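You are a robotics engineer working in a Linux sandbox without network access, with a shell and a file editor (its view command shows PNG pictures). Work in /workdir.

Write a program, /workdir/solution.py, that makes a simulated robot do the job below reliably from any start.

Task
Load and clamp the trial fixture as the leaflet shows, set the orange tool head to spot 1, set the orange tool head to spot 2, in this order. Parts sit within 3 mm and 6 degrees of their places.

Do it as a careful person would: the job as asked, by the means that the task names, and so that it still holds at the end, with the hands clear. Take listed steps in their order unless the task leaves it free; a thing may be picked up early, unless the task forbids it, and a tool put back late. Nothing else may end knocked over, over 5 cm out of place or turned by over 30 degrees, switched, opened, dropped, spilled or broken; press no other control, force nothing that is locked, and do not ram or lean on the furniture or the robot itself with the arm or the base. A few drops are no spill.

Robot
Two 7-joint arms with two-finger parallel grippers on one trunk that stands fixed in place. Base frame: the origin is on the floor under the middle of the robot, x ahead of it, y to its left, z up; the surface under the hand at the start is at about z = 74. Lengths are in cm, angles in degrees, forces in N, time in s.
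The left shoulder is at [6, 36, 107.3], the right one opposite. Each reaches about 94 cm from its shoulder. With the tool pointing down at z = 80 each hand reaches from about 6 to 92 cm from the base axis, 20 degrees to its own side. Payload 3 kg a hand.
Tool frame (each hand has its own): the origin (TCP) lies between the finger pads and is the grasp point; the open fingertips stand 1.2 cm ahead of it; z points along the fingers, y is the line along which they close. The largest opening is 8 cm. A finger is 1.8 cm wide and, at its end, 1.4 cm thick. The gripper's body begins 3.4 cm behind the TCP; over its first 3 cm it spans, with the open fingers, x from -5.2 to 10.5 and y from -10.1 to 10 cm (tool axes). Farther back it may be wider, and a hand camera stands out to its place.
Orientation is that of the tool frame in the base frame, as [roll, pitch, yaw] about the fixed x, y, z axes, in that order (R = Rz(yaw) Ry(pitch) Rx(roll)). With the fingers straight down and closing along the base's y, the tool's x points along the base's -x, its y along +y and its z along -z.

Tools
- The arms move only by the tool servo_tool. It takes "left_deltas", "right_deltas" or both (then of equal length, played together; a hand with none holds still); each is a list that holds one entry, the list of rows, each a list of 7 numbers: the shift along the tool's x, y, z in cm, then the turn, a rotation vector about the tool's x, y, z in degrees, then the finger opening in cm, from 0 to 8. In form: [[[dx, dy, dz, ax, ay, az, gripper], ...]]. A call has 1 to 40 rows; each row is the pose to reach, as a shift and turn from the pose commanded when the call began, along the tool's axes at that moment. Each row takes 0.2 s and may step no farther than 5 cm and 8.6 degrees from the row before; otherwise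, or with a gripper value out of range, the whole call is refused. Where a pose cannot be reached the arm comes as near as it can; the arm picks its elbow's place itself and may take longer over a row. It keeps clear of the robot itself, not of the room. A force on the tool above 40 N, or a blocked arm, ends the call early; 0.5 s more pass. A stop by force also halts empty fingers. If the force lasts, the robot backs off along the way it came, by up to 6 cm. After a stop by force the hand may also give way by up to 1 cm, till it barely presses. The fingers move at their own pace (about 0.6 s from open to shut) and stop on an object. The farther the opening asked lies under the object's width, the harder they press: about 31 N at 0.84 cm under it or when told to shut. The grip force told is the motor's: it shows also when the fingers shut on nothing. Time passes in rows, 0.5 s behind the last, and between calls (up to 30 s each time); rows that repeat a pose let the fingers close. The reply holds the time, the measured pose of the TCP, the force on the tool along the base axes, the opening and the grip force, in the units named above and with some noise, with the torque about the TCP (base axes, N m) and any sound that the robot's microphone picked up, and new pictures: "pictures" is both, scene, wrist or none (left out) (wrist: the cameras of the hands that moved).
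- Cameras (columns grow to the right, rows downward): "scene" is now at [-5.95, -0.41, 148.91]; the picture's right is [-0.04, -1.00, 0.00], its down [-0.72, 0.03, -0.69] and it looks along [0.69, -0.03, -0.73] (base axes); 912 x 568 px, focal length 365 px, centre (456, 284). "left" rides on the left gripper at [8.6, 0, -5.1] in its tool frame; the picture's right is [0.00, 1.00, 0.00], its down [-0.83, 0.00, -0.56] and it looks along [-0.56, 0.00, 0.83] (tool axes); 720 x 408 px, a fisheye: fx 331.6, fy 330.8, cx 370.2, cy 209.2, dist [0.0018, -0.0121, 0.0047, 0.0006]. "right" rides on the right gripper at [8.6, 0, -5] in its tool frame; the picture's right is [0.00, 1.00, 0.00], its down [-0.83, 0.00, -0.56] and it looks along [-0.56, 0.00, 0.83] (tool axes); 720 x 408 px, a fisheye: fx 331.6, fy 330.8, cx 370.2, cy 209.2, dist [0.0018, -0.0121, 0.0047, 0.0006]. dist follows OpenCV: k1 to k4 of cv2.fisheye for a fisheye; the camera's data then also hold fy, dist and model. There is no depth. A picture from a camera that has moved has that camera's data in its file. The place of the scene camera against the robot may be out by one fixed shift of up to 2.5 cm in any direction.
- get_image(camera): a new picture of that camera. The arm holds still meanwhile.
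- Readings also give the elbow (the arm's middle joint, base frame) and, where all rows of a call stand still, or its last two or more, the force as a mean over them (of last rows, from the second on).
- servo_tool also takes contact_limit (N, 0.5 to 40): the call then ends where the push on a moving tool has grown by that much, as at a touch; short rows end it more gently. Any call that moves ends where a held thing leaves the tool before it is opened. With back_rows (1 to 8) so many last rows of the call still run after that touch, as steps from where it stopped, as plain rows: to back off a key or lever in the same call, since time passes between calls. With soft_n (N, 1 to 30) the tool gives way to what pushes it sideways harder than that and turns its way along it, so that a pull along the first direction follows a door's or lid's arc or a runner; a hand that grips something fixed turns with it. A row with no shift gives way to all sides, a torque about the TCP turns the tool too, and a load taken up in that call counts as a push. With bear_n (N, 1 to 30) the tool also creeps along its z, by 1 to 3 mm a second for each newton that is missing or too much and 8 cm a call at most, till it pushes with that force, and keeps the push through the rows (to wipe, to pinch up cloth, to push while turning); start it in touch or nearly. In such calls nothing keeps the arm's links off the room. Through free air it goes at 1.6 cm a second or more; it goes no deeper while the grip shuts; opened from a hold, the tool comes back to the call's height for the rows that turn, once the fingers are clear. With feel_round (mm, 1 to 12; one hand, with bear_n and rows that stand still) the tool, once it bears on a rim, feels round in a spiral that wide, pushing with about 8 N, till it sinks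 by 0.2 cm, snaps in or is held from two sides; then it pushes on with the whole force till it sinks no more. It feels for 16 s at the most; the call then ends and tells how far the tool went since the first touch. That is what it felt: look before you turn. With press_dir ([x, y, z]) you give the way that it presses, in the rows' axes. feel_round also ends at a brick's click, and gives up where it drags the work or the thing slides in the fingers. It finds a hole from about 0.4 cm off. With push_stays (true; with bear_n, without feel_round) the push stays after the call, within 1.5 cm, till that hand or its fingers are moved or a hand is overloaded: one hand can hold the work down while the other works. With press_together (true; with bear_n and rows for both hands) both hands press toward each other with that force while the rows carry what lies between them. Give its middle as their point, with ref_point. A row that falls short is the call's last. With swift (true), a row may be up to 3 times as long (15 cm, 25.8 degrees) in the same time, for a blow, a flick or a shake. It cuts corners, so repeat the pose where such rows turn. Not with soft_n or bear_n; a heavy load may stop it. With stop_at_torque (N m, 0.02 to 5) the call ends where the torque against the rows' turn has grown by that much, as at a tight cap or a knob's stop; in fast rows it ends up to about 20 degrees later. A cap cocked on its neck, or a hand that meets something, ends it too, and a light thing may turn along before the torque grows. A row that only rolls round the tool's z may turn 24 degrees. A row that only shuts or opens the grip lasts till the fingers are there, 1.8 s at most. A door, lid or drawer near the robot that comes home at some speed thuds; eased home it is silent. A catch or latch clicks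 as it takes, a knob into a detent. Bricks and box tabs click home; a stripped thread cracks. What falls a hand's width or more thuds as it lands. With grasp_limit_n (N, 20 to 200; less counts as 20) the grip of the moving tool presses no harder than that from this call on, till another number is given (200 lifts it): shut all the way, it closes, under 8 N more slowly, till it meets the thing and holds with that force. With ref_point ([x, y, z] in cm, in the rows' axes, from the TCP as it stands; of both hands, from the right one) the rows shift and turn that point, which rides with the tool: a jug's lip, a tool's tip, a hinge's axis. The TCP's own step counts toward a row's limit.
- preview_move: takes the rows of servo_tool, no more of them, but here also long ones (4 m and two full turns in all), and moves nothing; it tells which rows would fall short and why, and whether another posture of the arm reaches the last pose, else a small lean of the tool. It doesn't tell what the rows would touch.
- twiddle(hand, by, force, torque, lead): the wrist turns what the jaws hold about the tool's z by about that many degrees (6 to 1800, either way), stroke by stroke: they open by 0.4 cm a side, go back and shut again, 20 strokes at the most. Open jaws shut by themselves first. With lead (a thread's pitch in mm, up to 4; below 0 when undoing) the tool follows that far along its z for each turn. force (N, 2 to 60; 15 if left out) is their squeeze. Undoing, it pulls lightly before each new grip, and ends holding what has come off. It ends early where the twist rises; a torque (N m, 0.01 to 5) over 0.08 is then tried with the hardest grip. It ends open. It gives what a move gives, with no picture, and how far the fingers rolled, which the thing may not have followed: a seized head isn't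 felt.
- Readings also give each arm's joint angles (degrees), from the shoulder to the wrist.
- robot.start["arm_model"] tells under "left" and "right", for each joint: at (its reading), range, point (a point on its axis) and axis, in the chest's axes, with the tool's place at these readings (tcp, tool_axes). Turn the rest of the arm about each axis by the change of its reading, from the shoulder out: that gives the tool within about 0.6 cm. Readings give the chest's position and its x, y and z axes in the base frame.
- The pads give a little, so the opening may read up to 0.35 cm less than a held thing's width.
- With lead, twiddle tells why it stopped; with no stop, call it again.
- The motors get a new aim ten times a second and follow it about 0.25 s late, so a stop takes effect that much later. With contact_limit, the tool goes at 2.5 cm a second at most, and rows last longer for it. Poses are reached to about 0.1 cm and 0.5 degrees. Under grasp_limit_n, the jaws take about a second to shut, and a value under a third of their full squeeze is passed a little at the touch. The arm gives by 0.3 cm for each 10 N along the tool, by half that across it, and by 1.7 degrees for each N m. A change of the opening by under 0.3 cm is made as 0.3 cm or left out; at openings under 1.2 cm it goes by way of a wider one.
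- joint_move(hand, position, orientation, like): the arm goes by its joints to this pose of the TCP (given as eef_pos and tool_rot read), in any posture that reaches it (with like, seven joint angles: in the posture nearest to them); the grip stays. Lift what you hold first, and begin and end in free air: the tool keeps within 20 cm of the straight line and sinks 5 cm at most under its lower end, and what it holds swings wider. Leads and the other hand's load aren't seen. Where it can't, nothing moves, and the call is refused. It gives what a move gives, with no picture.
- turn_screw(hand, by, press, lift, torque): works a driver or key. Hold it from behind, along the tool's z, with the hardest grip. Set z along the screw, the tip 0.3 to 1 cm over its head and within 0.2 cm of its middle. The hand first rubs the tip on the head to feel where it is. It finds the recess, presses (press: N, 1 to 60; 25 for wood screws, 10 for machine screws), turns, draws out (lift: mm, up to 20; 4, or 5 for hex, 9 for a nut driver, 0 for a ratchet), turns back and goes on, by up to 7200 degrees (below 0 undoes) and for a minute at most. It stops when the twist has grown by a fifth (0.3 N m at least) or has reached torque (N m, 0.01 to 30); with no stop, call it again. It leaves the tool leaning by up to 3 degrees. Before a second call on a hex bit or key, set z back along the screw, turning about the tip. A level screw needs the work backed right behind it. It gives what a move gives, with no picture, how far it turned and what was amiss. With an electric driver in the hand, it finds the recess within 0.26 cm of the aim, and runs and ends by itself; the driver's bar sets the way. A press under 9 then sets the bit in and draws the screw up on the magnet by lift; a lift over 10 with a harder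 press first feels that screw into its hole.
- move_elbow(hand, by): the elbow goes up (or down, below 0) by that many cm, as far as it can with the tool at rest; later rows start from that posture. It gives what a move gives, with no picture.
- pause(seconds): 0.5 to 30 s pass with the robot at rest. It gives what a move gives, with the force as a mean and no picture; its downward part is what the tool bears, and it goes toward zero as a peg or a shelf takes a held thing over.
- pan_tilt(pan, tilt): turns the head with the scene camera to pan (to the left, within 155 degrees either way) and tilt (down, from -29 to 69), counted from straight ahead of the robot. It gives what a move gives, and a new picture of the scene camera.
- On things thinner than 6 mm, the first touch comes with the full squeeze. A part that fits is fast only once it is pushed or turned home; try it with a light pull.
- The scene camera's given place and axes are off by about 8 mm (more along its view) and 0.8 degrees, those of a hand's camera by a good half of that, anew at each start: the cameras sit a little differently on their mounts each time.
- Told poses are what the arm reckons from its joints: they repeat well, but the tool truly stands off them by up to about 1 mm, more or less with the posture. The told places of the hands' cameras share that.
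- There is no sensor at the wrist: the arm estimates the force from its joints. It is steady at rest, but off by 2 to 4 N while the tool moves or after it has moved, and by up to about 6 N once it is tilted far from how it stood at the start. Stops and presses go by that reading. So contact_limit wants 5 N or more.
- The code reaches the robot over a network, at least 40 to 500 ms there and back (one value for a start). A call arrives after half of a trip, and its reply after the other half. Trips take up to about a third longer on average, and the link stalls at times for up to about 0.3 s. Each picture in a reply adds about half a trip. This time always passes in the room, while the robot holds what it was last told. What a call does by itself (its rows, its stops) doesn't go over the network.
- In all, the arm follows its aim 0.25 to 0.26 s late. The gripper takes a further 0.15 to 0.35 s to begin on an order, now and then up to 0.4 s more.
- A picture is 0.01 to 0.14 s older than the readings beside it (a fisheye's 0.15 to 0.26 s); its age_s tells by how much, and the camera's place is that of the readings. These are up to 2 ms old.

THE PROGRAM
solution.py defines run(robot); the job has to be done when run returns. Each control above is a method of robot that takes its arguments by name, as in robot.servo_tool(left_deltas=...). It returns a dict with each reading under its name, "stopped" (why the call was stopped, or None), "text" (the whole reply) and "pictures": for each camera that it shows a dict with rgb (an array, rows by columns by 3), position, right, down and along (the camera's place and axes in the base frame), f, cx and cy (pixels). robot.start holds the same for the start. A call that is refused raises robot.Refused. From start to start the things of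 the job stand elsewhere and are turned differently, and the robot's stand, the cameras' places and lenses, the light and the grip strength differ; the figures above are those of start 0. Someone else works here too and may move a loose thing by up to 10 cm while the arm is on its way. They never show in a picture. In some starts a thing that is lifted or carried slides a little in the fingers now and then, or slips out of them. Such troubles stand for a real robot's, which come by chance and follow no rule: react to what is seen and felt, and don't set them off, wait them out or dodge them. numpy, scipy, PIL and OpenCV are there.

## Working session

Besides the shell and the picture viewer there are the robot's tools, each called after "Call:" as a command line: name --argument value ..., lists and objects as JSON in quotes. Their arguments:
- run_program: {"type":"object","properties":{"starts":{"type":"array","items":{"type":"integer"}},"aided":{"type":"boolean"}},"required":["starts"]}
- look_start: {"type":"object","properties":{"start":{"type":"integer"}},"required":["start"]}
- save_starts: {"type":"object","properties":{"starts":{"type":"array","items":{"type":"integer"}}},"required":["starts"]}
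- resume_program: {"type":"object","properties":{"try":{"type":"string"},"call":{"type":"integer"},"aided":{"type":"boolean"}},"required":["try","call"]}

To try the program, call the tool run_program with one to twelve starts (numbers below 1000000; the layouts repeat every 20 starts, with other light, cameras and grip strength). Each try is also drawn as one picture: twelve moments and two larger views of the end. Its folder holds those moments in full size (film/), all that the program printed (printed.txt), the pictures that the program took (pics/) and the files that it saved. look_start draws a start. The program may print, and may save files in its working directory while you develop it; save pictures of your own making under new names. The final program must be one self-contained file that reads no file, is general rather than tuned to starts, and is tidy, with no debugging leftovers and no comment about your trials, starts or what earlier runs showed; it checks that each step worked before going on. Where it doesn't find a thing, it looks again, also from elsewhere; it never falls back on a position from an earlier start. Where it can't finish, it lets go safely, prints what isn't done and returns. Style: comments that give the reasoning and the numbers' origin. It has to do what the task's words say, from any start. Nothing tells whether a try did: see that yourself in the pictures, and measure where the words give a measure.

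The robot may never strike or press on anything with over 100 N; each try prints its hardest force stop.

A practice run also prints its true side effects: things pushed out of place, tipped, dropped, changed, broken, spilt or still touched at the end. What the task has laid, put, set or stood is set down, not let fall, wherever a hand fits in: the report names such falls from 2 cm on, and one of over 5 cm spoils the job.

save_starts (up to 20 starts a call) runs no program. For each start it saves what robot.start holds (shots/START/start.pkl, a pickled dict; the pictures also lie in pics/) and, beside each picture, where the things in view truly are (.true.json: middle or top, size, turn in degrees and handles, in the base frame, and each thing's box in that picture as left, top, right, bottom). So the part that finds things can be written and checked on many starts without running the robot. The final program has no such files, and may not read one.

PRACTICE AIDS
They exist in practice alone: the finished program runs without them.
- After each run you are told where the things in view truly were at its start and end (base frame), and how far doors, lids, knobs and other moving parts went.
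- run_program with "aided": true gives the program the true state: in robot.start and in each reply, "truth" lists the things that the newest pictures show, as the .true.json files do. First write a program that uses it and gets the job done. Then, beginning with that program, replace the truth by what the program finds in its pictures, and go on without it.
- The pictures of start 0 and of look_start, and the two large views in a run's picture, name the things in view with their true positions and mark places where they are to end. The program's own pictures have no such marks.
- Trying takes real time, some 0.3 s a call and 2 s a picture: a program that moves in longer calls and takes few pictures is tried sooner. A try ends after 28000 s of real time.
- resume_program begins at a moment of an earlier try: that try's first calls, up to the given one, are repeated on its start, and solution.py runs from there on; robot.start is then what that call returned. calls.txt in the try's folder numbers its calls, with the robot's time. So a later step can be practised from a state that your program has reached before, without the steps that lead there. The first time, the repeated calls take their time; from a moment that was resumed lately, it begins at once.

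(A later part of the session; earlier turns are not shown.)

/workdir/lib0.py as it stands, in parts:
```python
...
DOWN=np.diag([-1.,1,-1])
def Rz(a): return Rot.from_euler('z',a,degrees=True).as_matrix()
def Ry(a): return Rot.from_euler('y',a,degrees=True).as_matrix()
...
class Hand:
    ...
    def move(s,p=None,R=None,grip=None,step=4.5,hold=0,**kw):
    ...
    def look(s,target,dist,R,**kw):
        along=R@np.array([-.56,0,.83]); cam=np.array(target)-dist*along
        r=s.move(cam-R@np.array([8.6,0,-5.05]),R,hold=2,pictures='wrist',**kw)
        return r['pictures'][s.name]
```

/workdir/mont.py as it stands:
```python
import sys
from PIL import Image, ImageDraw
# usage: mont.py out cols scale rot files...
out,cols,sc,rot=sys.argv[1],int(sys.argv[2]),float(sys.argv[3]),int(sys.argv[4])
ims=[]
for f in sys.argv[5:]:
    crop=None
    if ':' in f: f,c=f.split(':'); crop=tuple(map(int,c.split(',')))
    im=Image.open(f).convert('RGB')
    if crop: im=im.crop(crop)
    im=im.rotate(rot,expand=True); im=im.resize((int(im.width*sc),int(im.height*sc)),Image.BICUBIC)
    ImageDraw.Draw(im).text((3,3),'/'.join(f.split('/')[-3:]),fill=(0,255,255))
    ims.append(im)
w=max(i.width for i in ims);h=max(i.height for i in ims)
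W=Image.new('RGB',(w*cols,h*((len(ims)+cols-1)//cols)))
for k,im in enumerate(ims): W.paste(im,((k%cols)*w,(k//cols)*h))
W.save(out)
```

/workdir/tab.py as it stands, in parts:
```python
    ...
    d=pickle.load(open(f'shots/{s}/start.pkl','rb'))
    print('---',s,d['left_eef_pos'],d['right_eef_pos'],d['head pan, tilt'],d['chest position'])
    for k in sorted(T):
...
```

View /workdir/pics/a.png

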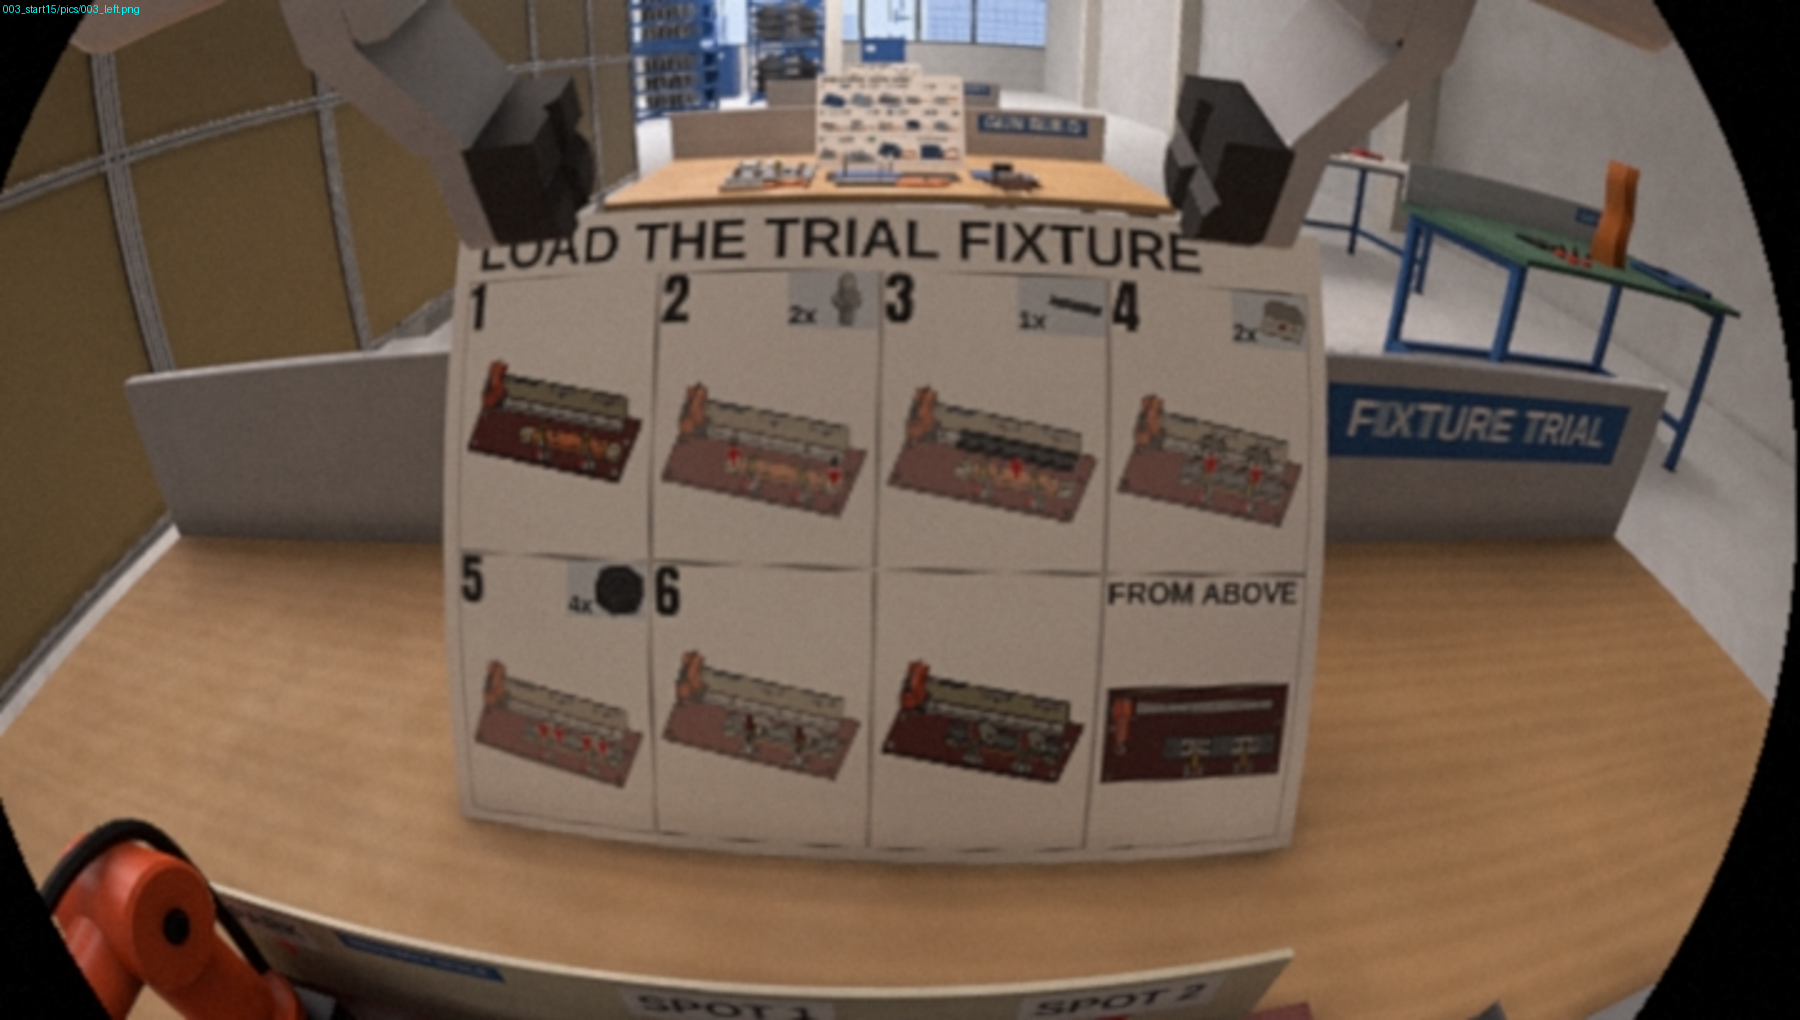

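View /workdir/pics/b.png

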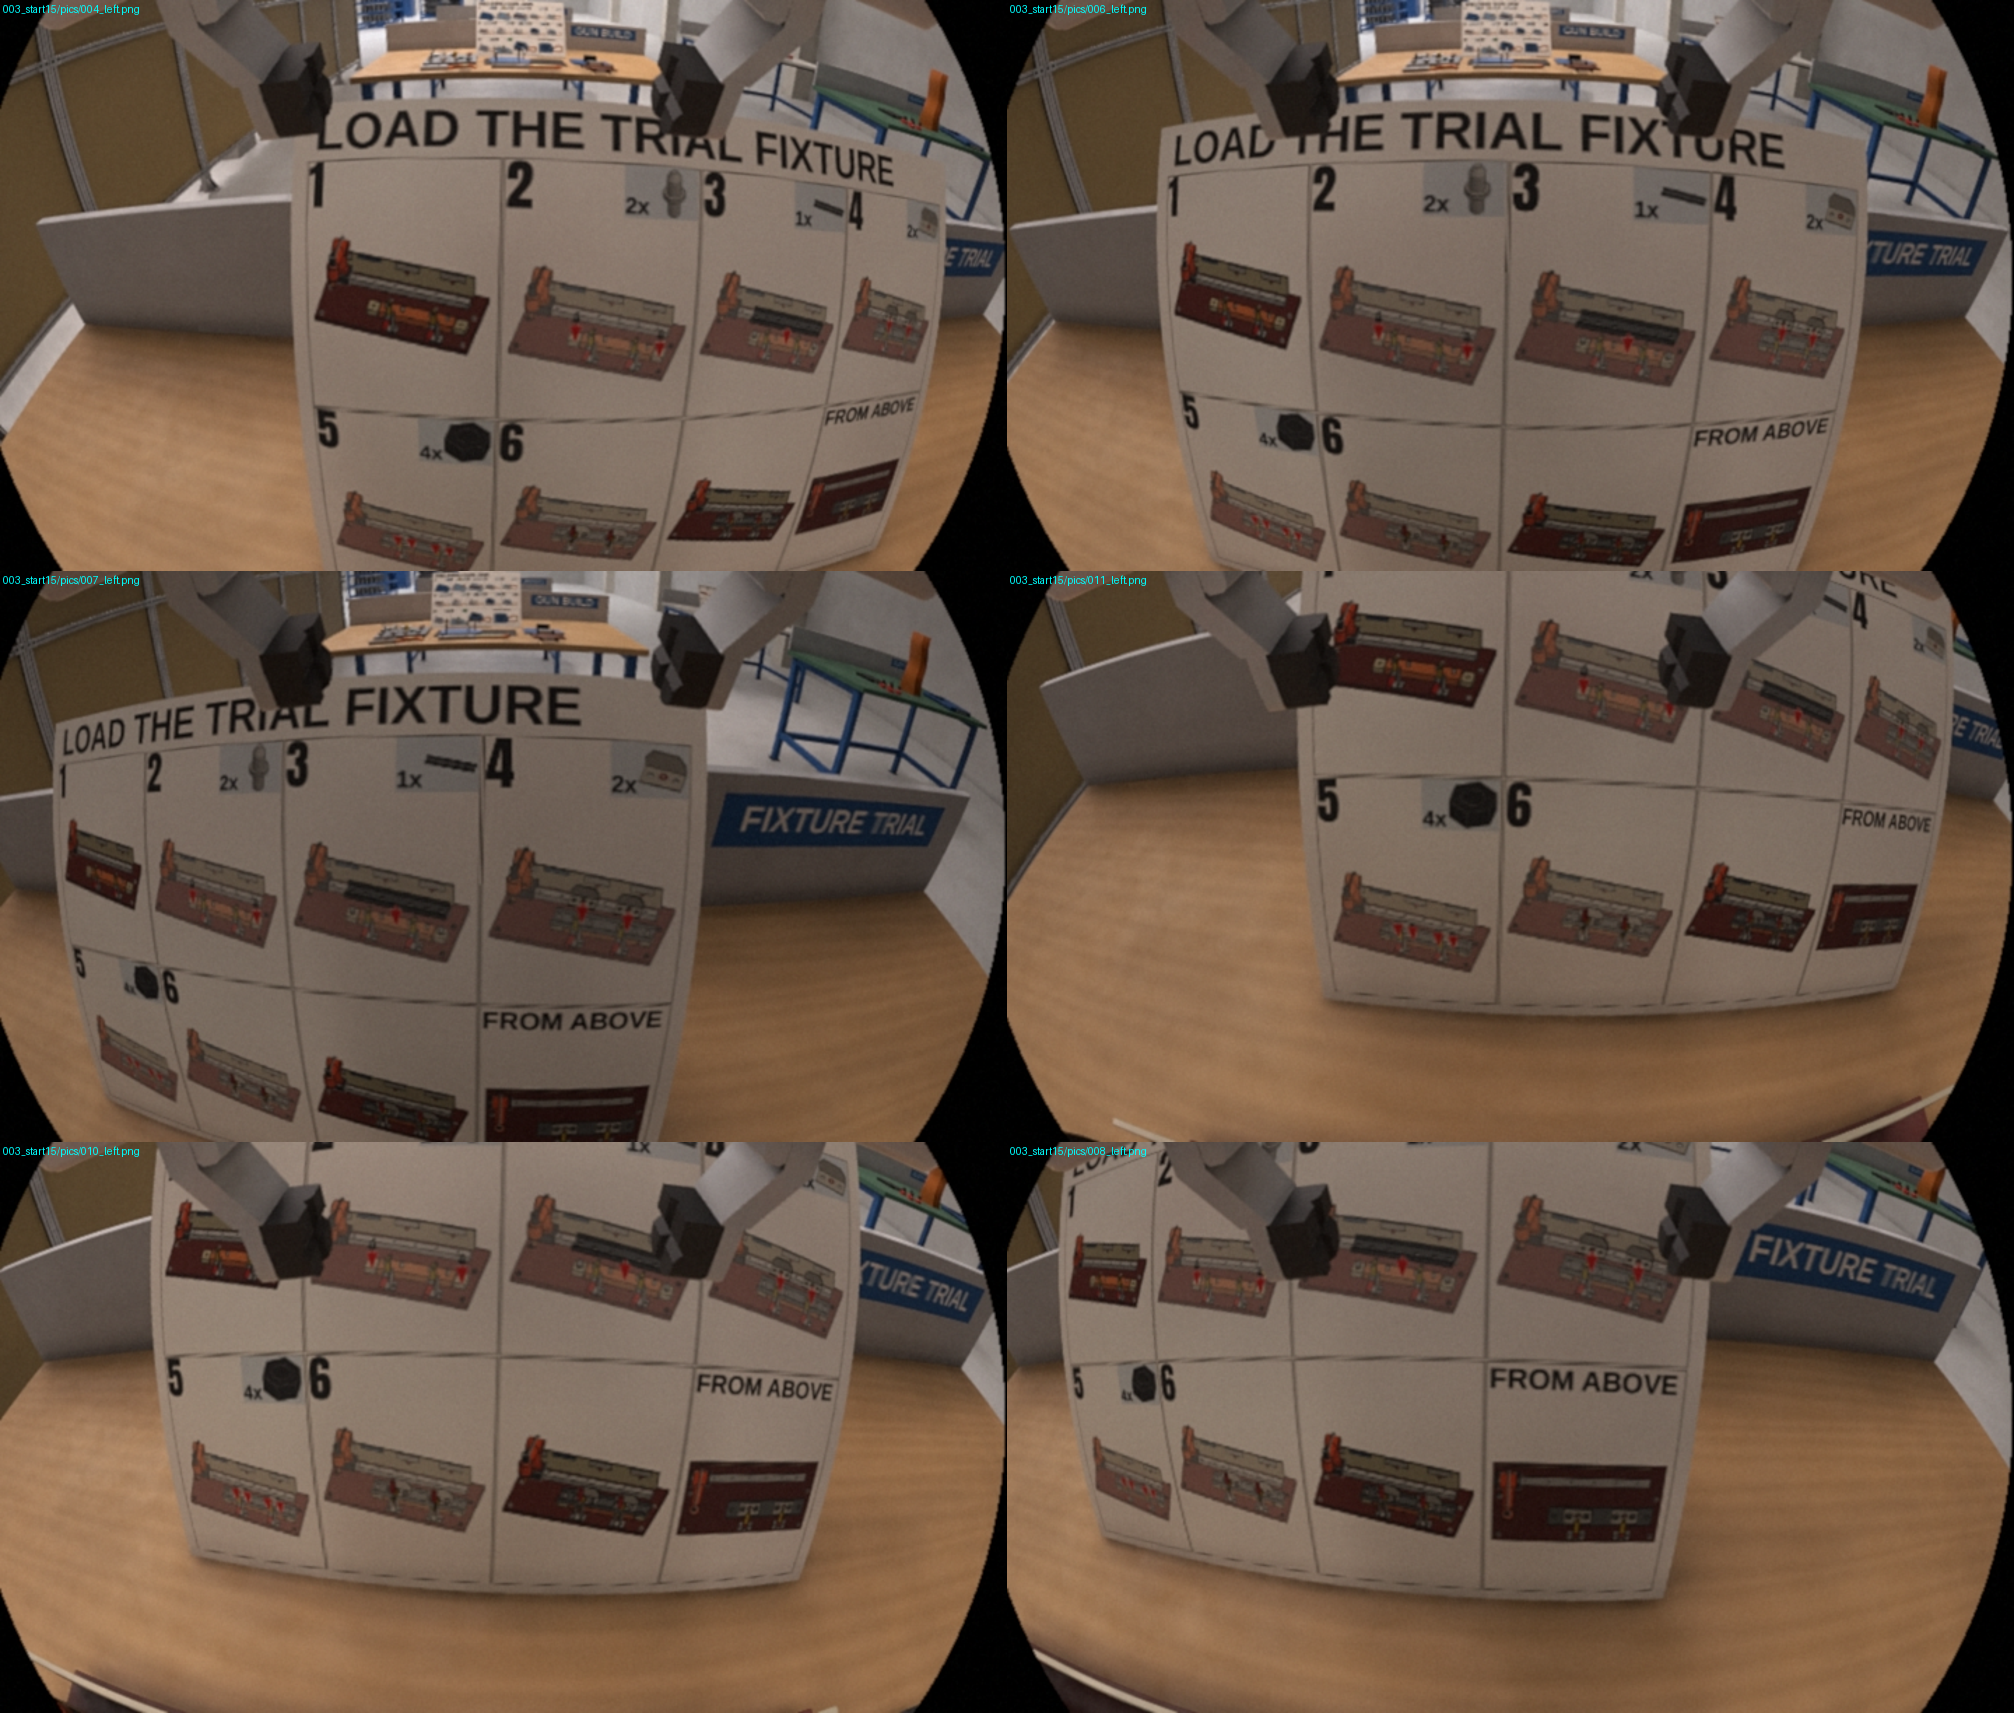

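View /workdir/pics/c.png

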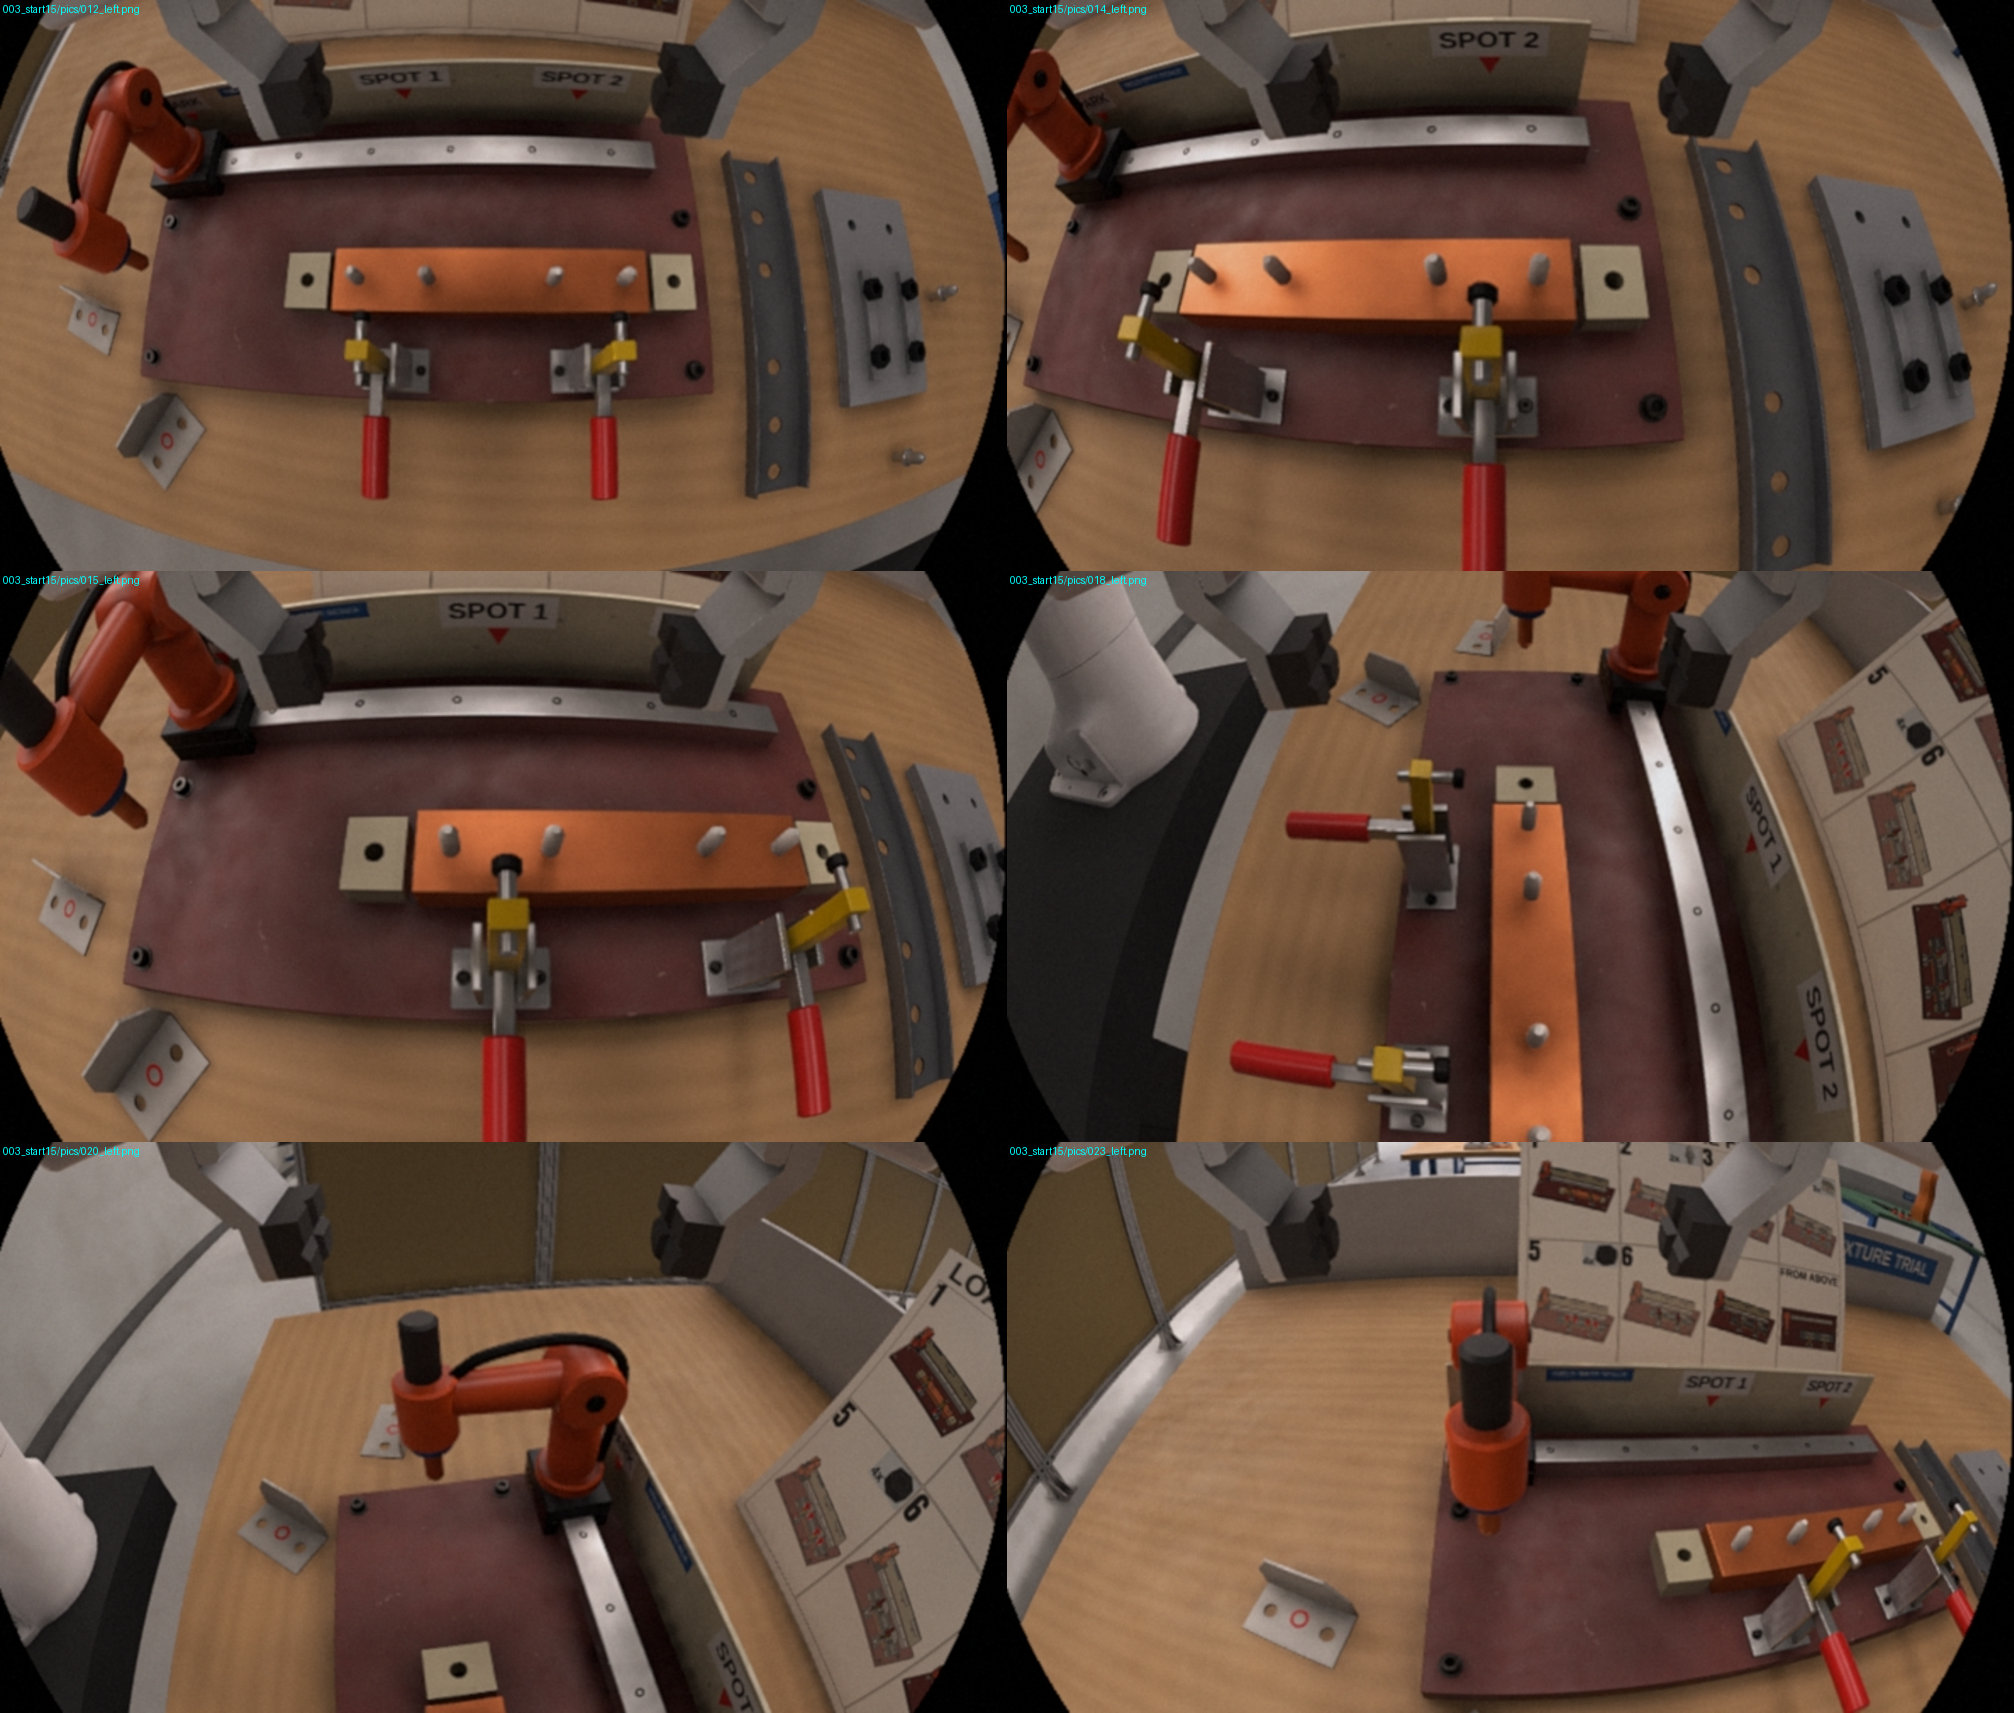

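```bash
cd /workdir; cat > cam.py <<'E'
import numpy as np, json, cv2
from PIL import Image
def load(f):
    c=json.load(open(f.replace('.png','.json'))); c={k:(np.array(v) if isinstance(v,list) else v) for k,v in c.items()}
    c['rgb']=np.array(Image.open(f).convert('RGB')); return c
def axes(c): return np.array([c['right'],c['down'],c['along']])
def project(c,P):
    q=(np.asarray(P,float)-c['position'])@axes(c).T
    if c.get('model')=='fisheye':
        r=np.hypot(q[...,0],q[...,1])+1e-12; th=np.arctan2(r,q[...,2]); k=c['dist']; t2=th*th
        d=th*(1+t2*(k[0]+t2*(k[1]+t2*(k[2]+t2*k[3]))))
        return np.stack([c['cx']+c['f']*d*q[...,0]/r,c['cy']+c['fy']*d*q[...,1]/r],-1)
    return np.stack([c['cx']+c['f']*q[...,0]/q[...,2],c['cy']+c['f']*q[...,1]/q[...,2]],-1)
def ray(c,uv):
    uv=np.asarray(uv,float); x=(uv[...,0]-c['cx'])/c['f']; y=(uv[...,1]-c['cy'])/c.get('fy',c['f'])
    if c.get('model')=='fisheye':
        d=np.hypot(x,y)+1e-12; th=d.copy(); k=c['dist']
        for _ in range(8):
            t2=th*th; th=d/(1+t2*(k[0]+t2*(k[1]+t2*(k[2]+t2*k[3]))))
        v=np.stack([np.sin(th)*x/d,np.sin(th)*y/d,np.cos(th)],-1)
    else:
        v=np.stack([x,y,np.ones_like(x)],-1); v/=np.linalg.norm(v,axis=-1,keepdims=True)
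    return v@axes(c)
def tri(obs):
    A=np.zeros((3,3));b=np.zeros(3)
    for c,uv in obs:
        d=ray(c,uv);M=np.eye(3)-np.outer(d,d);A+=M;b+=M@c['position']
    P=np.linalg.solve(A,b); return P,[float(np.linalg.norm(project(c,P)-uv).round(1)) for c,uv in obs]
def onz(c,uv,z):
    d=ray(c,uv); return c['position']+d*((z-c['position'][2])/d[...,2])[...,None]
def plane(c,o,u,v,w,h,ppc):
    a,b=np.meshgrid((np.arange(int(w*ppc))-w*ppc/2)/ppc,(np.arange(int(h*ppc))-h*ppc/2)/ppc)
    P=np.array(o)+a[...,None]*np.array(u)+b[...,None]*np.array(v); m=project(c,P).astype(np.float32)
    return cv2.remap(c['rgb'],m[...,0],m[...,1],cv2.INTER_CUBIC)
def top(c,o,w,h,ppc): return plane(c,o,[0,-1,0],[-1,0,0],w,h,ppc)
def grid(im,ppc,step=1):
    im=im.copy();h,w=im.shape[:2]
    for a in np.arange(-50,50,step):
        for b in np.arange(-50,50,step):
            x,y=int(round(w/2+a*ppc)),int(round(h/2+b*ppc))
            if 0<=x<w and 0<=y<h: cv2.circle(im,(x,y),2 if (a%5==0 and b%5==0) else 1,(0,255,255) if (a==0 or b==0) else (0,255,0),-1)
    return im
E
python3 -c "
from cam import *
P='runs/003_start15/pics/'
a=load(P+'003_left.png');b=load(P+'007_left.png');c=load(P+'004_left.png');d=load(P+'010_left.png')
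A=lambda x,y:(719.5-x/2.5,407.5-y/2.5)
B=lambda x,y:(719.5-(x%1007)/1.4,407.5-(y%571)/1.4)
print(tri([(a,A(875,568)),(b,B(294,989)),(c,B(684,416)),(d,B(498,1357))]))
print(tri([(a,A(1108,573)),(b,B(478,1003)),(d,B(694,1368))]))
print(tri([(a,A(650,560)),(c,B(496,417)),(d,B(305,1355))]))
print(tri([(a,A(881,272)),(b,B(283,740)),(c,B(701,172))]))
print(tri([(a,A(869,847)),(d,B(491,1582))]))
"

```

```text
(array([79.10249753, 13.56092095, 86.38739663]), [0.4, 0.8, 1.4, 2.4])
(array([78.59998993,  3.4878312 , 86.36856261]), [2.0, 3.3, 2.6])
(array([79.84780238, 23.71685402, 86.13137912]), [0.6, 1.2, 2.0])
(array([85.44310004, 13.3222244 , 97.78274604]), [0.8, 1.6, 0.8])
(array([72.40194036, 13.84151504, 75.19971308]), [0.5, 0.7])
```

View /workdir/runs/003_start15/film.png

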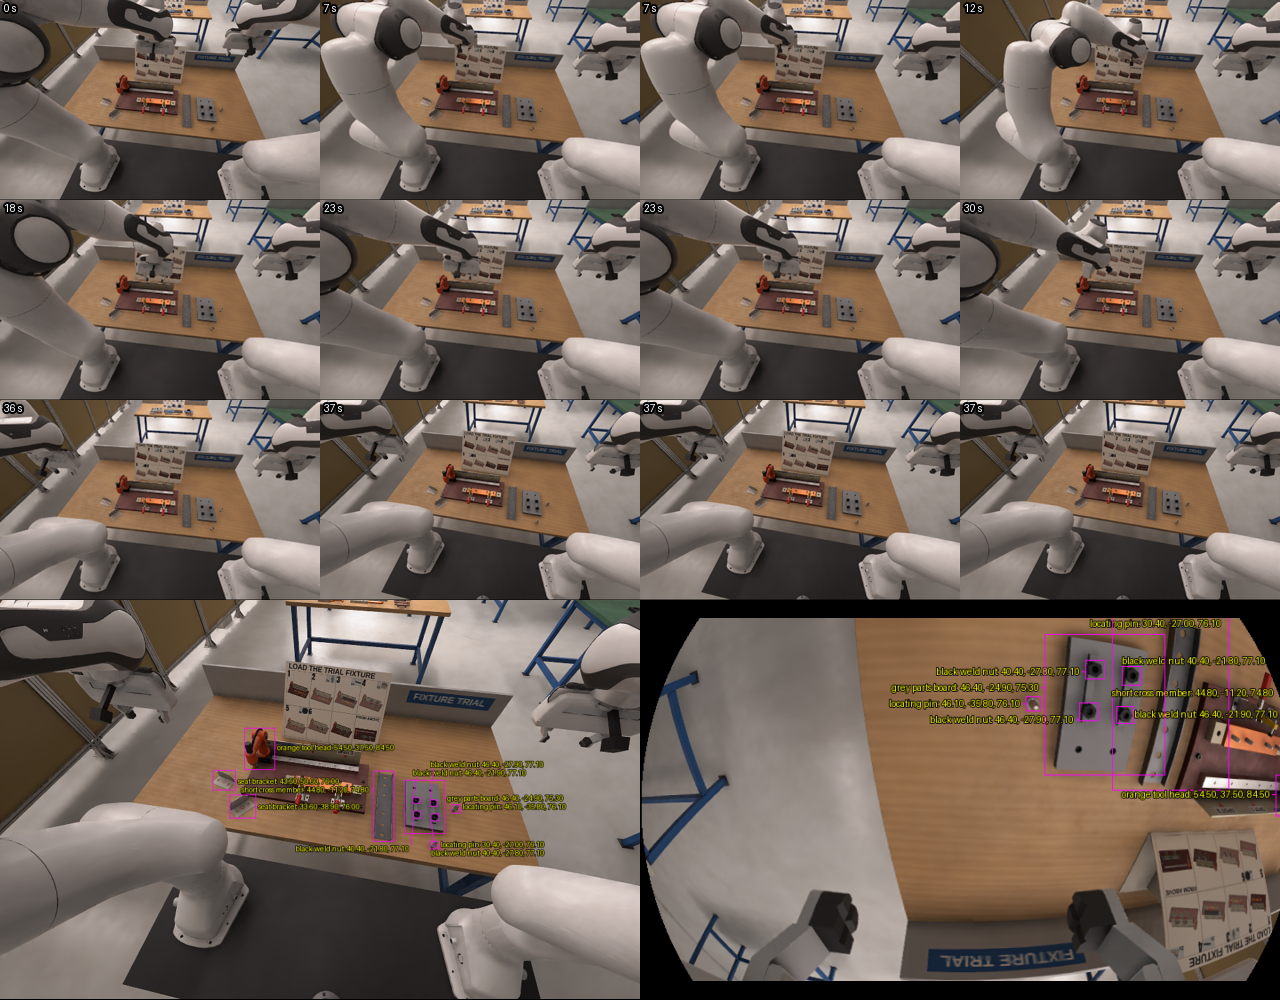

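```bash
cd /workdir; cat lib0.py > solution.py; cat >> solution.py <<'E'
def run(robot):
    L=Hand(robot,'left');Rr=Hand(robot,'right')
    Rr.move([45,-45,110])
    L.move([50,15,112])
    C=np.array([79.1,13.6,86.4]);up=np.array([.5,-.025,.866]);n=np.array([-.866,.045,.5]);sd=np.array([.055,1,0])
    R=Ry(-40)@DOWN
    def cam(p):
        L.move(p-R@np.array([8.6,0,-5.05]),R,hold=2,pictures='wrist')
    for a in (5,-5,-15): cam(C+a*sd+6*up+11.5*n)
    for a in (-15,-5,5,15): cam(C+a*sd-5*up+11.5*n)
    L.move(L.p+[-5,0,12])
    L.move([40,40,108],DOWN)
    L.look([33.6,38.9,75],15,Rz(53)@DOWN)
    L.look([33.6,38.9,75],17,Rz(53)@Ry(25)@DOWN)
    L.move(L.p+[0,0,15])
    L.move([35,20,108],Rz(-90)@Ry(-45)@DOWN)
    Rr.move([35,-5,110],Rz(90)@DOWN)
    robot.get_image(camera='left')
    Rr.move(grip=0,hold=4)
    robot.get_image(camera='left')
    Rr.move([35,-8,110],DOWN,grip=2.5)
    robot.get_image(camera='left')
    Rr.move([38,-30,100],DOWN,grip=8)
    L.move([40,40,108],DOWN)
    Rr.look([30.4,-27,76],14,Ry(-15)@DOWN)
    Rr.look([30.4,-27,76],14,Ry(10)@DOWN)
    Rr.look([30.4,-27,76],14,Rz(-70)@Ry(-20)@DOWN)
    Rr.move(Rr.p+[0,0,5])
    Rr.look([43.4,-25,77],15,Ry(-10)@DOWN)
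    Rr.look([43.4,-25,77],15,Ry(25)@DOWN)
    Rr.look([43.4,-25,77],15,Rz(80)@Ry(-10)@DOWN)
    Rr.move(Rr.p+[0,-5,10])
    Rr.look([44.8,-11.2,75],22,Rz(90)@Ry(20)@DOWN)
    Rr.move([32,-14,95],DOWN)
    Rr.look([30,-13,75],15,Ry(-10)@DOWN)
    Rr.move([32,-20,100],DOWN)
E
```

```text
(no output)
```

Call:
run_program --starts '[35]'

```text
start 35: the program ran to its end; ended at 72 s after 35 calls; force stops 0; side effects: none; picture: runs/004_start35/film.png
truly, at the start (base frame, cm): locating pin middle [46.1, -35.8, 76.1], turned 80.0 degrees; seat bracket middle [43.5, 50.6, 76.0], turned -105.0 degrees; locating pin middle [30.4, -27.0, 76.1], turned -41.0 degrees; seat bracket middle [33.6, 38.9, 76.0], turned -37.0 degrees; short cross member middle [44.8, -11.2, 74.8], turned 179.0 degrees; black weld nut middle [40.4, -21.8, 77.1], turned -90.0 degrees; black weld nut middle [40.4, -27.8, 77.1], turned -73.0 degrees; black weld nut middle [46.4, -21.9, 77.1], turned -56.0 degrees; black weld nut middle [46.4, -27.9, 77.1], turned -39.0 degrees; orange tool head middle [54.5, 37.5, 84.5], slid to 0.0 (shut 0.0, open 34.5); leaflet middle [81.6, 13.6, 87.3], turned -93.0 degrees; left toggle clamp middle [38.5, 18.5, 81.8], turned to 85.0 degrees (shut 0.0, open 85.0); right toggle clamp middle [38.5, 5.5, 81.8], turned to 85.0 degrees (shut 0.0, open 85.0); grey parts board middle [46.4, -24.9, 75.3], turned -90.0 degrees
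truly, at the end (base frame, cm): locating pin middle [46.1, -35.8, 76.1], turned 80.0 degrees; seat bracket middle [43.5, 50.6, 76.0], turned -105.0 degrees; locating pin middle [30.4, -27.0, 76.1], turned -41.0 degrees; seat bracket middle [33.0, 32.8, 76.0], turned -48.0 degrees; short cross member middle [44.8, -11.2, 74.8], turned 179.0 degrees; black weld nut middle [40.4, -21.8, 77.1], turned -90.0 degrees; black weld nut middle [40.4, -27.8, 77.1], turned -73.0 degrees; black weld nut middle [46.4, -21.9, 77.1], turned -56.0 degrees; black weld nut middle [46.4, -27.9, 77.1], turned -39.0 degrees; orange tool head middle [54.5, 37.5, 84.5], slid to 0.01 (shut 0.0, open 34.5); grey parts board middle [46.4, -24.9, 75.3], turned -90.0 degrees; left toggle clamp middle [38.5, 18.5, 81.8], turned to 85.0 degrees (shut 0.0, open 85.0); right toggle clamp middle [38.5, 5.5, 81.8], turned to 85.0 degrees (shut 0.0, open 85.0)
truly, parts that move: orange tool head slides from 0 (shut) to 345 (open) mm: 0 at the start, 0 to 0.1 on the way, 0.1 at the end; left toggle clamp turns from 0 (shut) to 85 (open) degrees: 85 at the start, 85 to 85 on the way, 85 at the end; right toggle clamp turns from 0 (shut) to 85 (open) degrees: 85 at the start, 85 to 85 on the way, 85 at the end
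5.2 cmd [ 35.  -5. 110.] at [ 34.99  -5.02 110.06] [-179.9, 0.1, -89.9] f [-0.5 -2.   2. ] w 0.0 [35.3, -23.3, 10.6, 138.0, 4.6, 64.8, -47.0]
right t 38.3 cmd [ 35.  -8. 110.] at [ 34.97  -8.06 109.97] [180.0, -0.1, 179.8] f [ 0.  -1.1  0.4] w 2.5 [18.9, -29.1, 22.3, 141.2, 11.7, 66.5, 34.1]
right t 40.3 cmd [ 38. -30. 100.] at [ 37.92 -29.97  99.97] [179.8, -0.3, -179.7] f [-1.5 -1.6  1.4] w 8.0 [7.6, -35.4, 3.2, 163.3, 2.6, 52.3, 8.3]
left t 43.5 cmd [ 40.  40. 108.] at [ 40.    40.05 107.99] [-179.9, 0.0, 180.0] f [ 0.3 -0.6 -0.2] w 8.0 [-56.2, -51.7, 42.0, 150.5, 33.0, 75.5, -36.3]
right t 46.7 cmd [ 29.43 -27.    82.54] at [ 33.41 -28.34  90.48] [179.9, 8.0, -180.0] f [ 0.  -1.9  1.8] w 8.0 [-39.6, -98.1, 84.8, 173.8, 90.1, 92.0, -32.9]
right t 48.9 cmd [ 32.29 -27.    82.34] at [ 36.22 -28.3   89.88] [-179.9, -16.9, 179.8] f [-2.3 -1.8 -0.4] w 8.0 [-65.6, -75.6, 82.5, 153.6, 66.2, 93.6, -38.3]
right t 52.0 cmd [ 29.88 -25.56  82.43] at [ 33.87 -26.86  90.28] [-173.3, 17.5, 112.1] f [ 0.7 -1.2  3. ] w 8.0 [-39.5, -82.3, 85.8, 163.8, 66.3, 76.6, 48.7]
right t 53.5 cmd [ 33.87 -26.86  95.28] at [ 39.37 -28.26 102.62] [-173.3, 17.4, 112.1] f [-0.1 -1.3 -1.2] w 8.0 [-54.2, -80.6, 66.7, 151.0, 48.7, 83.9, 41.7]
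right t 56.3 cmd [ 42.31 -25.    84.32] at [ 46.42 -26.29  90.63] [180.0, 3.3, -180.0] f [-1.1 -2.5  1.4] w 8.0 [-66.9, -52.1, 86.1, 149.3, 67.5, 57.1, -32.0]
right t 58.3 cmd [ 46.71 -25.    83.62] at [ 50.8  -26.31  89.44] [-179.9, -31.9, 180.0] f [ 0.2 -0.2 -0.3] w 8.0 [-103.3, -50.8, 105.3, 117.5, 44.1, 90.7, -23.6]
right t 61.6 cmd [ 43.21 -26.07  84.32] at [ 47.3  -27.37  90.49] [173.0, 8.7, -101.1] f [-0.2 -2.7 -0.3] w 8.0 [-74.8, -22.0, 85.8, 146.4, 45.2, 49.2, -104.0]
right t 63.1 cmd [ 47.3  -32.37 100.49] at [ 53.35 -33.67 106.1 ] [173.0, 8.7, -101.1] f [-1.1 -1.5  1. ] w 8.0 [-74.5, -25.4, 67.3, 127.7, 33.5, 73.6, -103.0]
right t 65.3 cmd [ 44.8  -10.18  88.69] at [ 49.42 -11.42  94.65] [172.4, -20.0, -87.2] f [-1.8 -1.3 -0.2] w 8.0 [-72.5, -44.8, 99.1, 121.6, 30.3, 70.4, -83.2]
right t 68.3 cmd [ 32. -14.  95.] at [ 37.52 -15.32 102.52] [179.9, -6.9, 179.7] f [ 0.6 -2.1 -0.5] w 8.0 [-44.2, -62.9, 64.4, 144.1, 53.0, 88.5, -11.5]
right t 70.0 cmd [ 28.91 -13.    82.32] at [ 32.91 -14.33  90.33] [-179.8, 3.1, -180.0] f [ 1.5 -1.8  2.7] w 8.0 [-30.4, -70.1, 82.0, 160.2, 76.0, 70.9, -10.0]
right t 71.7 cmd [ 32. -20. 100.] at [ 38.12 -21.33 107.52] [-179.8, -6.7, 179.7] f [-0.5 -0.7  1.1] w 8.0 [-47.1, -62.0, 55.2, 143.3, 44.4, 92.0, -17.3]
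```

```bash
cd /workdir; P=runs/004_start35/pics; ls $P | grep png | tr '\n' ' '; head -20 runs/004_start35/printed.txt; F=($(ls $P/*.png | tail -n +4)); python3 mont.py pics/a.png 2 2.2 180 ${F[0]}:130,0,590,330 ${F[1]}:130,0,590,330 ${F[2]}:130,0,590,330 ${F[6]}:130,0,590,330;  python3 mont.py pics/b.png 2 2.2 180 ${F[5]}:130,0,590,330 ${F[4]}:130,0,590,330 ${F[3]}:130,0,590,330
```

```text
000_left.png 000_right.png 000_scene.png 003_left.png 005_left.png 006_left.png 007_left.png 009_left.png 010_left.png 011_left.png 015_left.png 017_left.png 022_left.png 025_left.png 027_left.png 031_right.png 033_right.png 034_right.png 037_right.png 038_right.png 040_right.png 042_right.png 045_right.png right t 1.6 cmd [ 45. -45. 110.] at [ 44.97 -45.03 109.94] [179.8, 0.0, -179.9] f [-1.2  0.6  1.4] w 8.0 [-2.8, -27.5, -9.3, 141.8, -4.5, 65.6, -9.3]
left t 2.9 cmd [ 50.  15. 112.] at [ 49.95  15.   111.94] [180.0, 0.2, 180.0] f [0.8 0.2 0.1] w 8.0 [16.1, -12.6, 8.9, 125.3, 2.0, 67.1, 23.9]
left t 5.5 cmd [82.25 18.97 99.01] at [82.2  18.96 98.99] [-179.9, 39.8, 179.9] f [0.4 0.9 0.8] w 8.0 [14.9, 33.3, -4.3, 97.4, -27.5, 11.4, 37.1]
left t 7.2 cmd [81.7   8.97 99.01] at [81.65  8.97 99.08] [-179.9, 39.9, 179.9] f [-0.1  0.1 -0.7] w 8.0 [25.7, 37.4, -8.0, 89.8, -29.0, 17.4, 45.9]
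left t 8.9 cmd [81.15 -1.03 99.01] at [81.13 -1.02 99.03] [-179.9, 39.9, 179.9] f [-0.1  0.2  0.5] w 8.0 [33.4, 44.4, -8.7, 77.2, -28.5, 25.8, 51.1]
left t 10.5 cmd [75.65 -0.76 89.48] at [75.63 -0.75 89.52] [-179.9, 39.9, 179.9] f [0.8 0.2 0.2] w 8.0 [42.1, 45.3, -18.3, 91.3, -35.9, 12.7, 65.8]
left t 12.2 cmd [76.2   9.24 89.48] at [76.2   9.32 89.47] [-179.9, 40.0, -180.0] f [ 0.9 -0.5  0.3] w 8.0 [37.0, 40.5, -21.3, 101.8, -38.4, 3.2, 62.7]
left t 13.9 cmd [76.75 19.24 89.48] at [76.7  19.26 89.51] [-179.9, 40.0, -180.0] f [ 0.5 -0.1 -0.2] w 8.0 [27.5, 37.4, -20.3, 108.1, -40.0, -3.8, 56.2]
left t 15.5 cmd [77.3  29.24 89.48] at [77.28 29.23 89.55] [-179.9, 40.0, -180.0] f [0.4 0.2 0. ] w 8.0 [11.6, 35.6, -12.9, 110.6, -42.0, -7.7, 47.4]
left t 17.0 cmd [ 72.28  29.23 101.55] at [ 72.21  29.24 101.56] [-179.9, 40.0, -180.0] f [ 0.4 -1.   0.6] w 8.0 [-0.6, 14.2, 2.4, 123.8, -36.5, 2.5, 37.3]
left t 19.2 cmd [ 40.  40. 108.] at [ 39.97  40.02 107.97] [180.0, 0.4, 179.8] f [ 1.8 -0.4  0.1] w 8.0 [-15.2, -38.6, 7.7, 153.0, 5.3, 65.0, -11.6]
left t 21.9 cmd [33.72 39.06 82.4 ] at [33.72 39.08 82.42] [179.9, -0.1, -127.1] f [-0.3  2.1  0. ] w 8.0 [-62.3, -12.2, 71.7, 173.6, 48.7, 15.6, 14.2]
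left t 23.7 cmd [35.4  41.29 83.6 ] at [35.37 41.37 83.59] [-179.5, -24.8, -127.1] f [-3.   3.1 -0.8] w 8.0 [-78.7, -1.9, 63.5, 160.3, 25.0, 43.3, 15.6]
left t 25.2 cmd [35.37 41.37 98.59] at [35.38 41.4  98.63] [179.8, -24.6, -126.7] f [ 0.6  1.2 -1.5] w 8.0 [-67.2, -36.4, 47.5, 153.7, 35.0, 81.4, 7.7]
left t 29.6 cmd [ 35.  20. 108.] at [ 35.    20.01 108.02] [180.0, 45.0, 89.9] f [-0.4  1.6  0.6] w 8.0 [-15.6, -48.5, 19.7, 162.4, 61.5, 78.9, -114.0]
right t 32.6 cmd [ 35.  -5. 110.] at [ 34.91  -4.99 110.04] [-179.9, -0.1, -89.7] f [ 0.2 -2.5  0.8] w 8.0 [35.3, -23.3, 10.7, 138.0, 4.5, 65.0, -47.0]
right t 35.2 cmd [ 35.  -5. 110.] at [ 34.99  -5.02 110.06] [-179.9, 0.1, -89.9] f [-0.5 -2.   2. ] w 0.0 [35.3, -23.3, 10.6, 138.0, 4.6, 64.8, -47.0]
right t 38.3 cmd [ 35.  -8. 110.] at [ 34.97  -8.06 109.97] [180.0, -0.1, 179.8] f [ 0.  -1.1  0.4] w 2.5 [18.9, -29.1, 22.3, 141.2, 11.7, 66.5, 34.1]
right t 40.3 cmd [ 38. -30. 100.] at [ 37.92 -29.97  99.97] [179.8, -0.3, -179.7] f [-1.5 -1.6  1.4] w 8.0 [7.6, -35.4, 3.2, 163.3, 2.6, 52.3, 8.3]
left t 43.5 cmd [ 40.  40. 108.] at [ 40.    40.05 107.99] [-179.9, 0.0, 180.0] f [ 0.3 -0.6 -0.2] w 8.0 [-56.2, -51.7, 42.0, 150.5, 33.0, 75.5, -36.3]
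```

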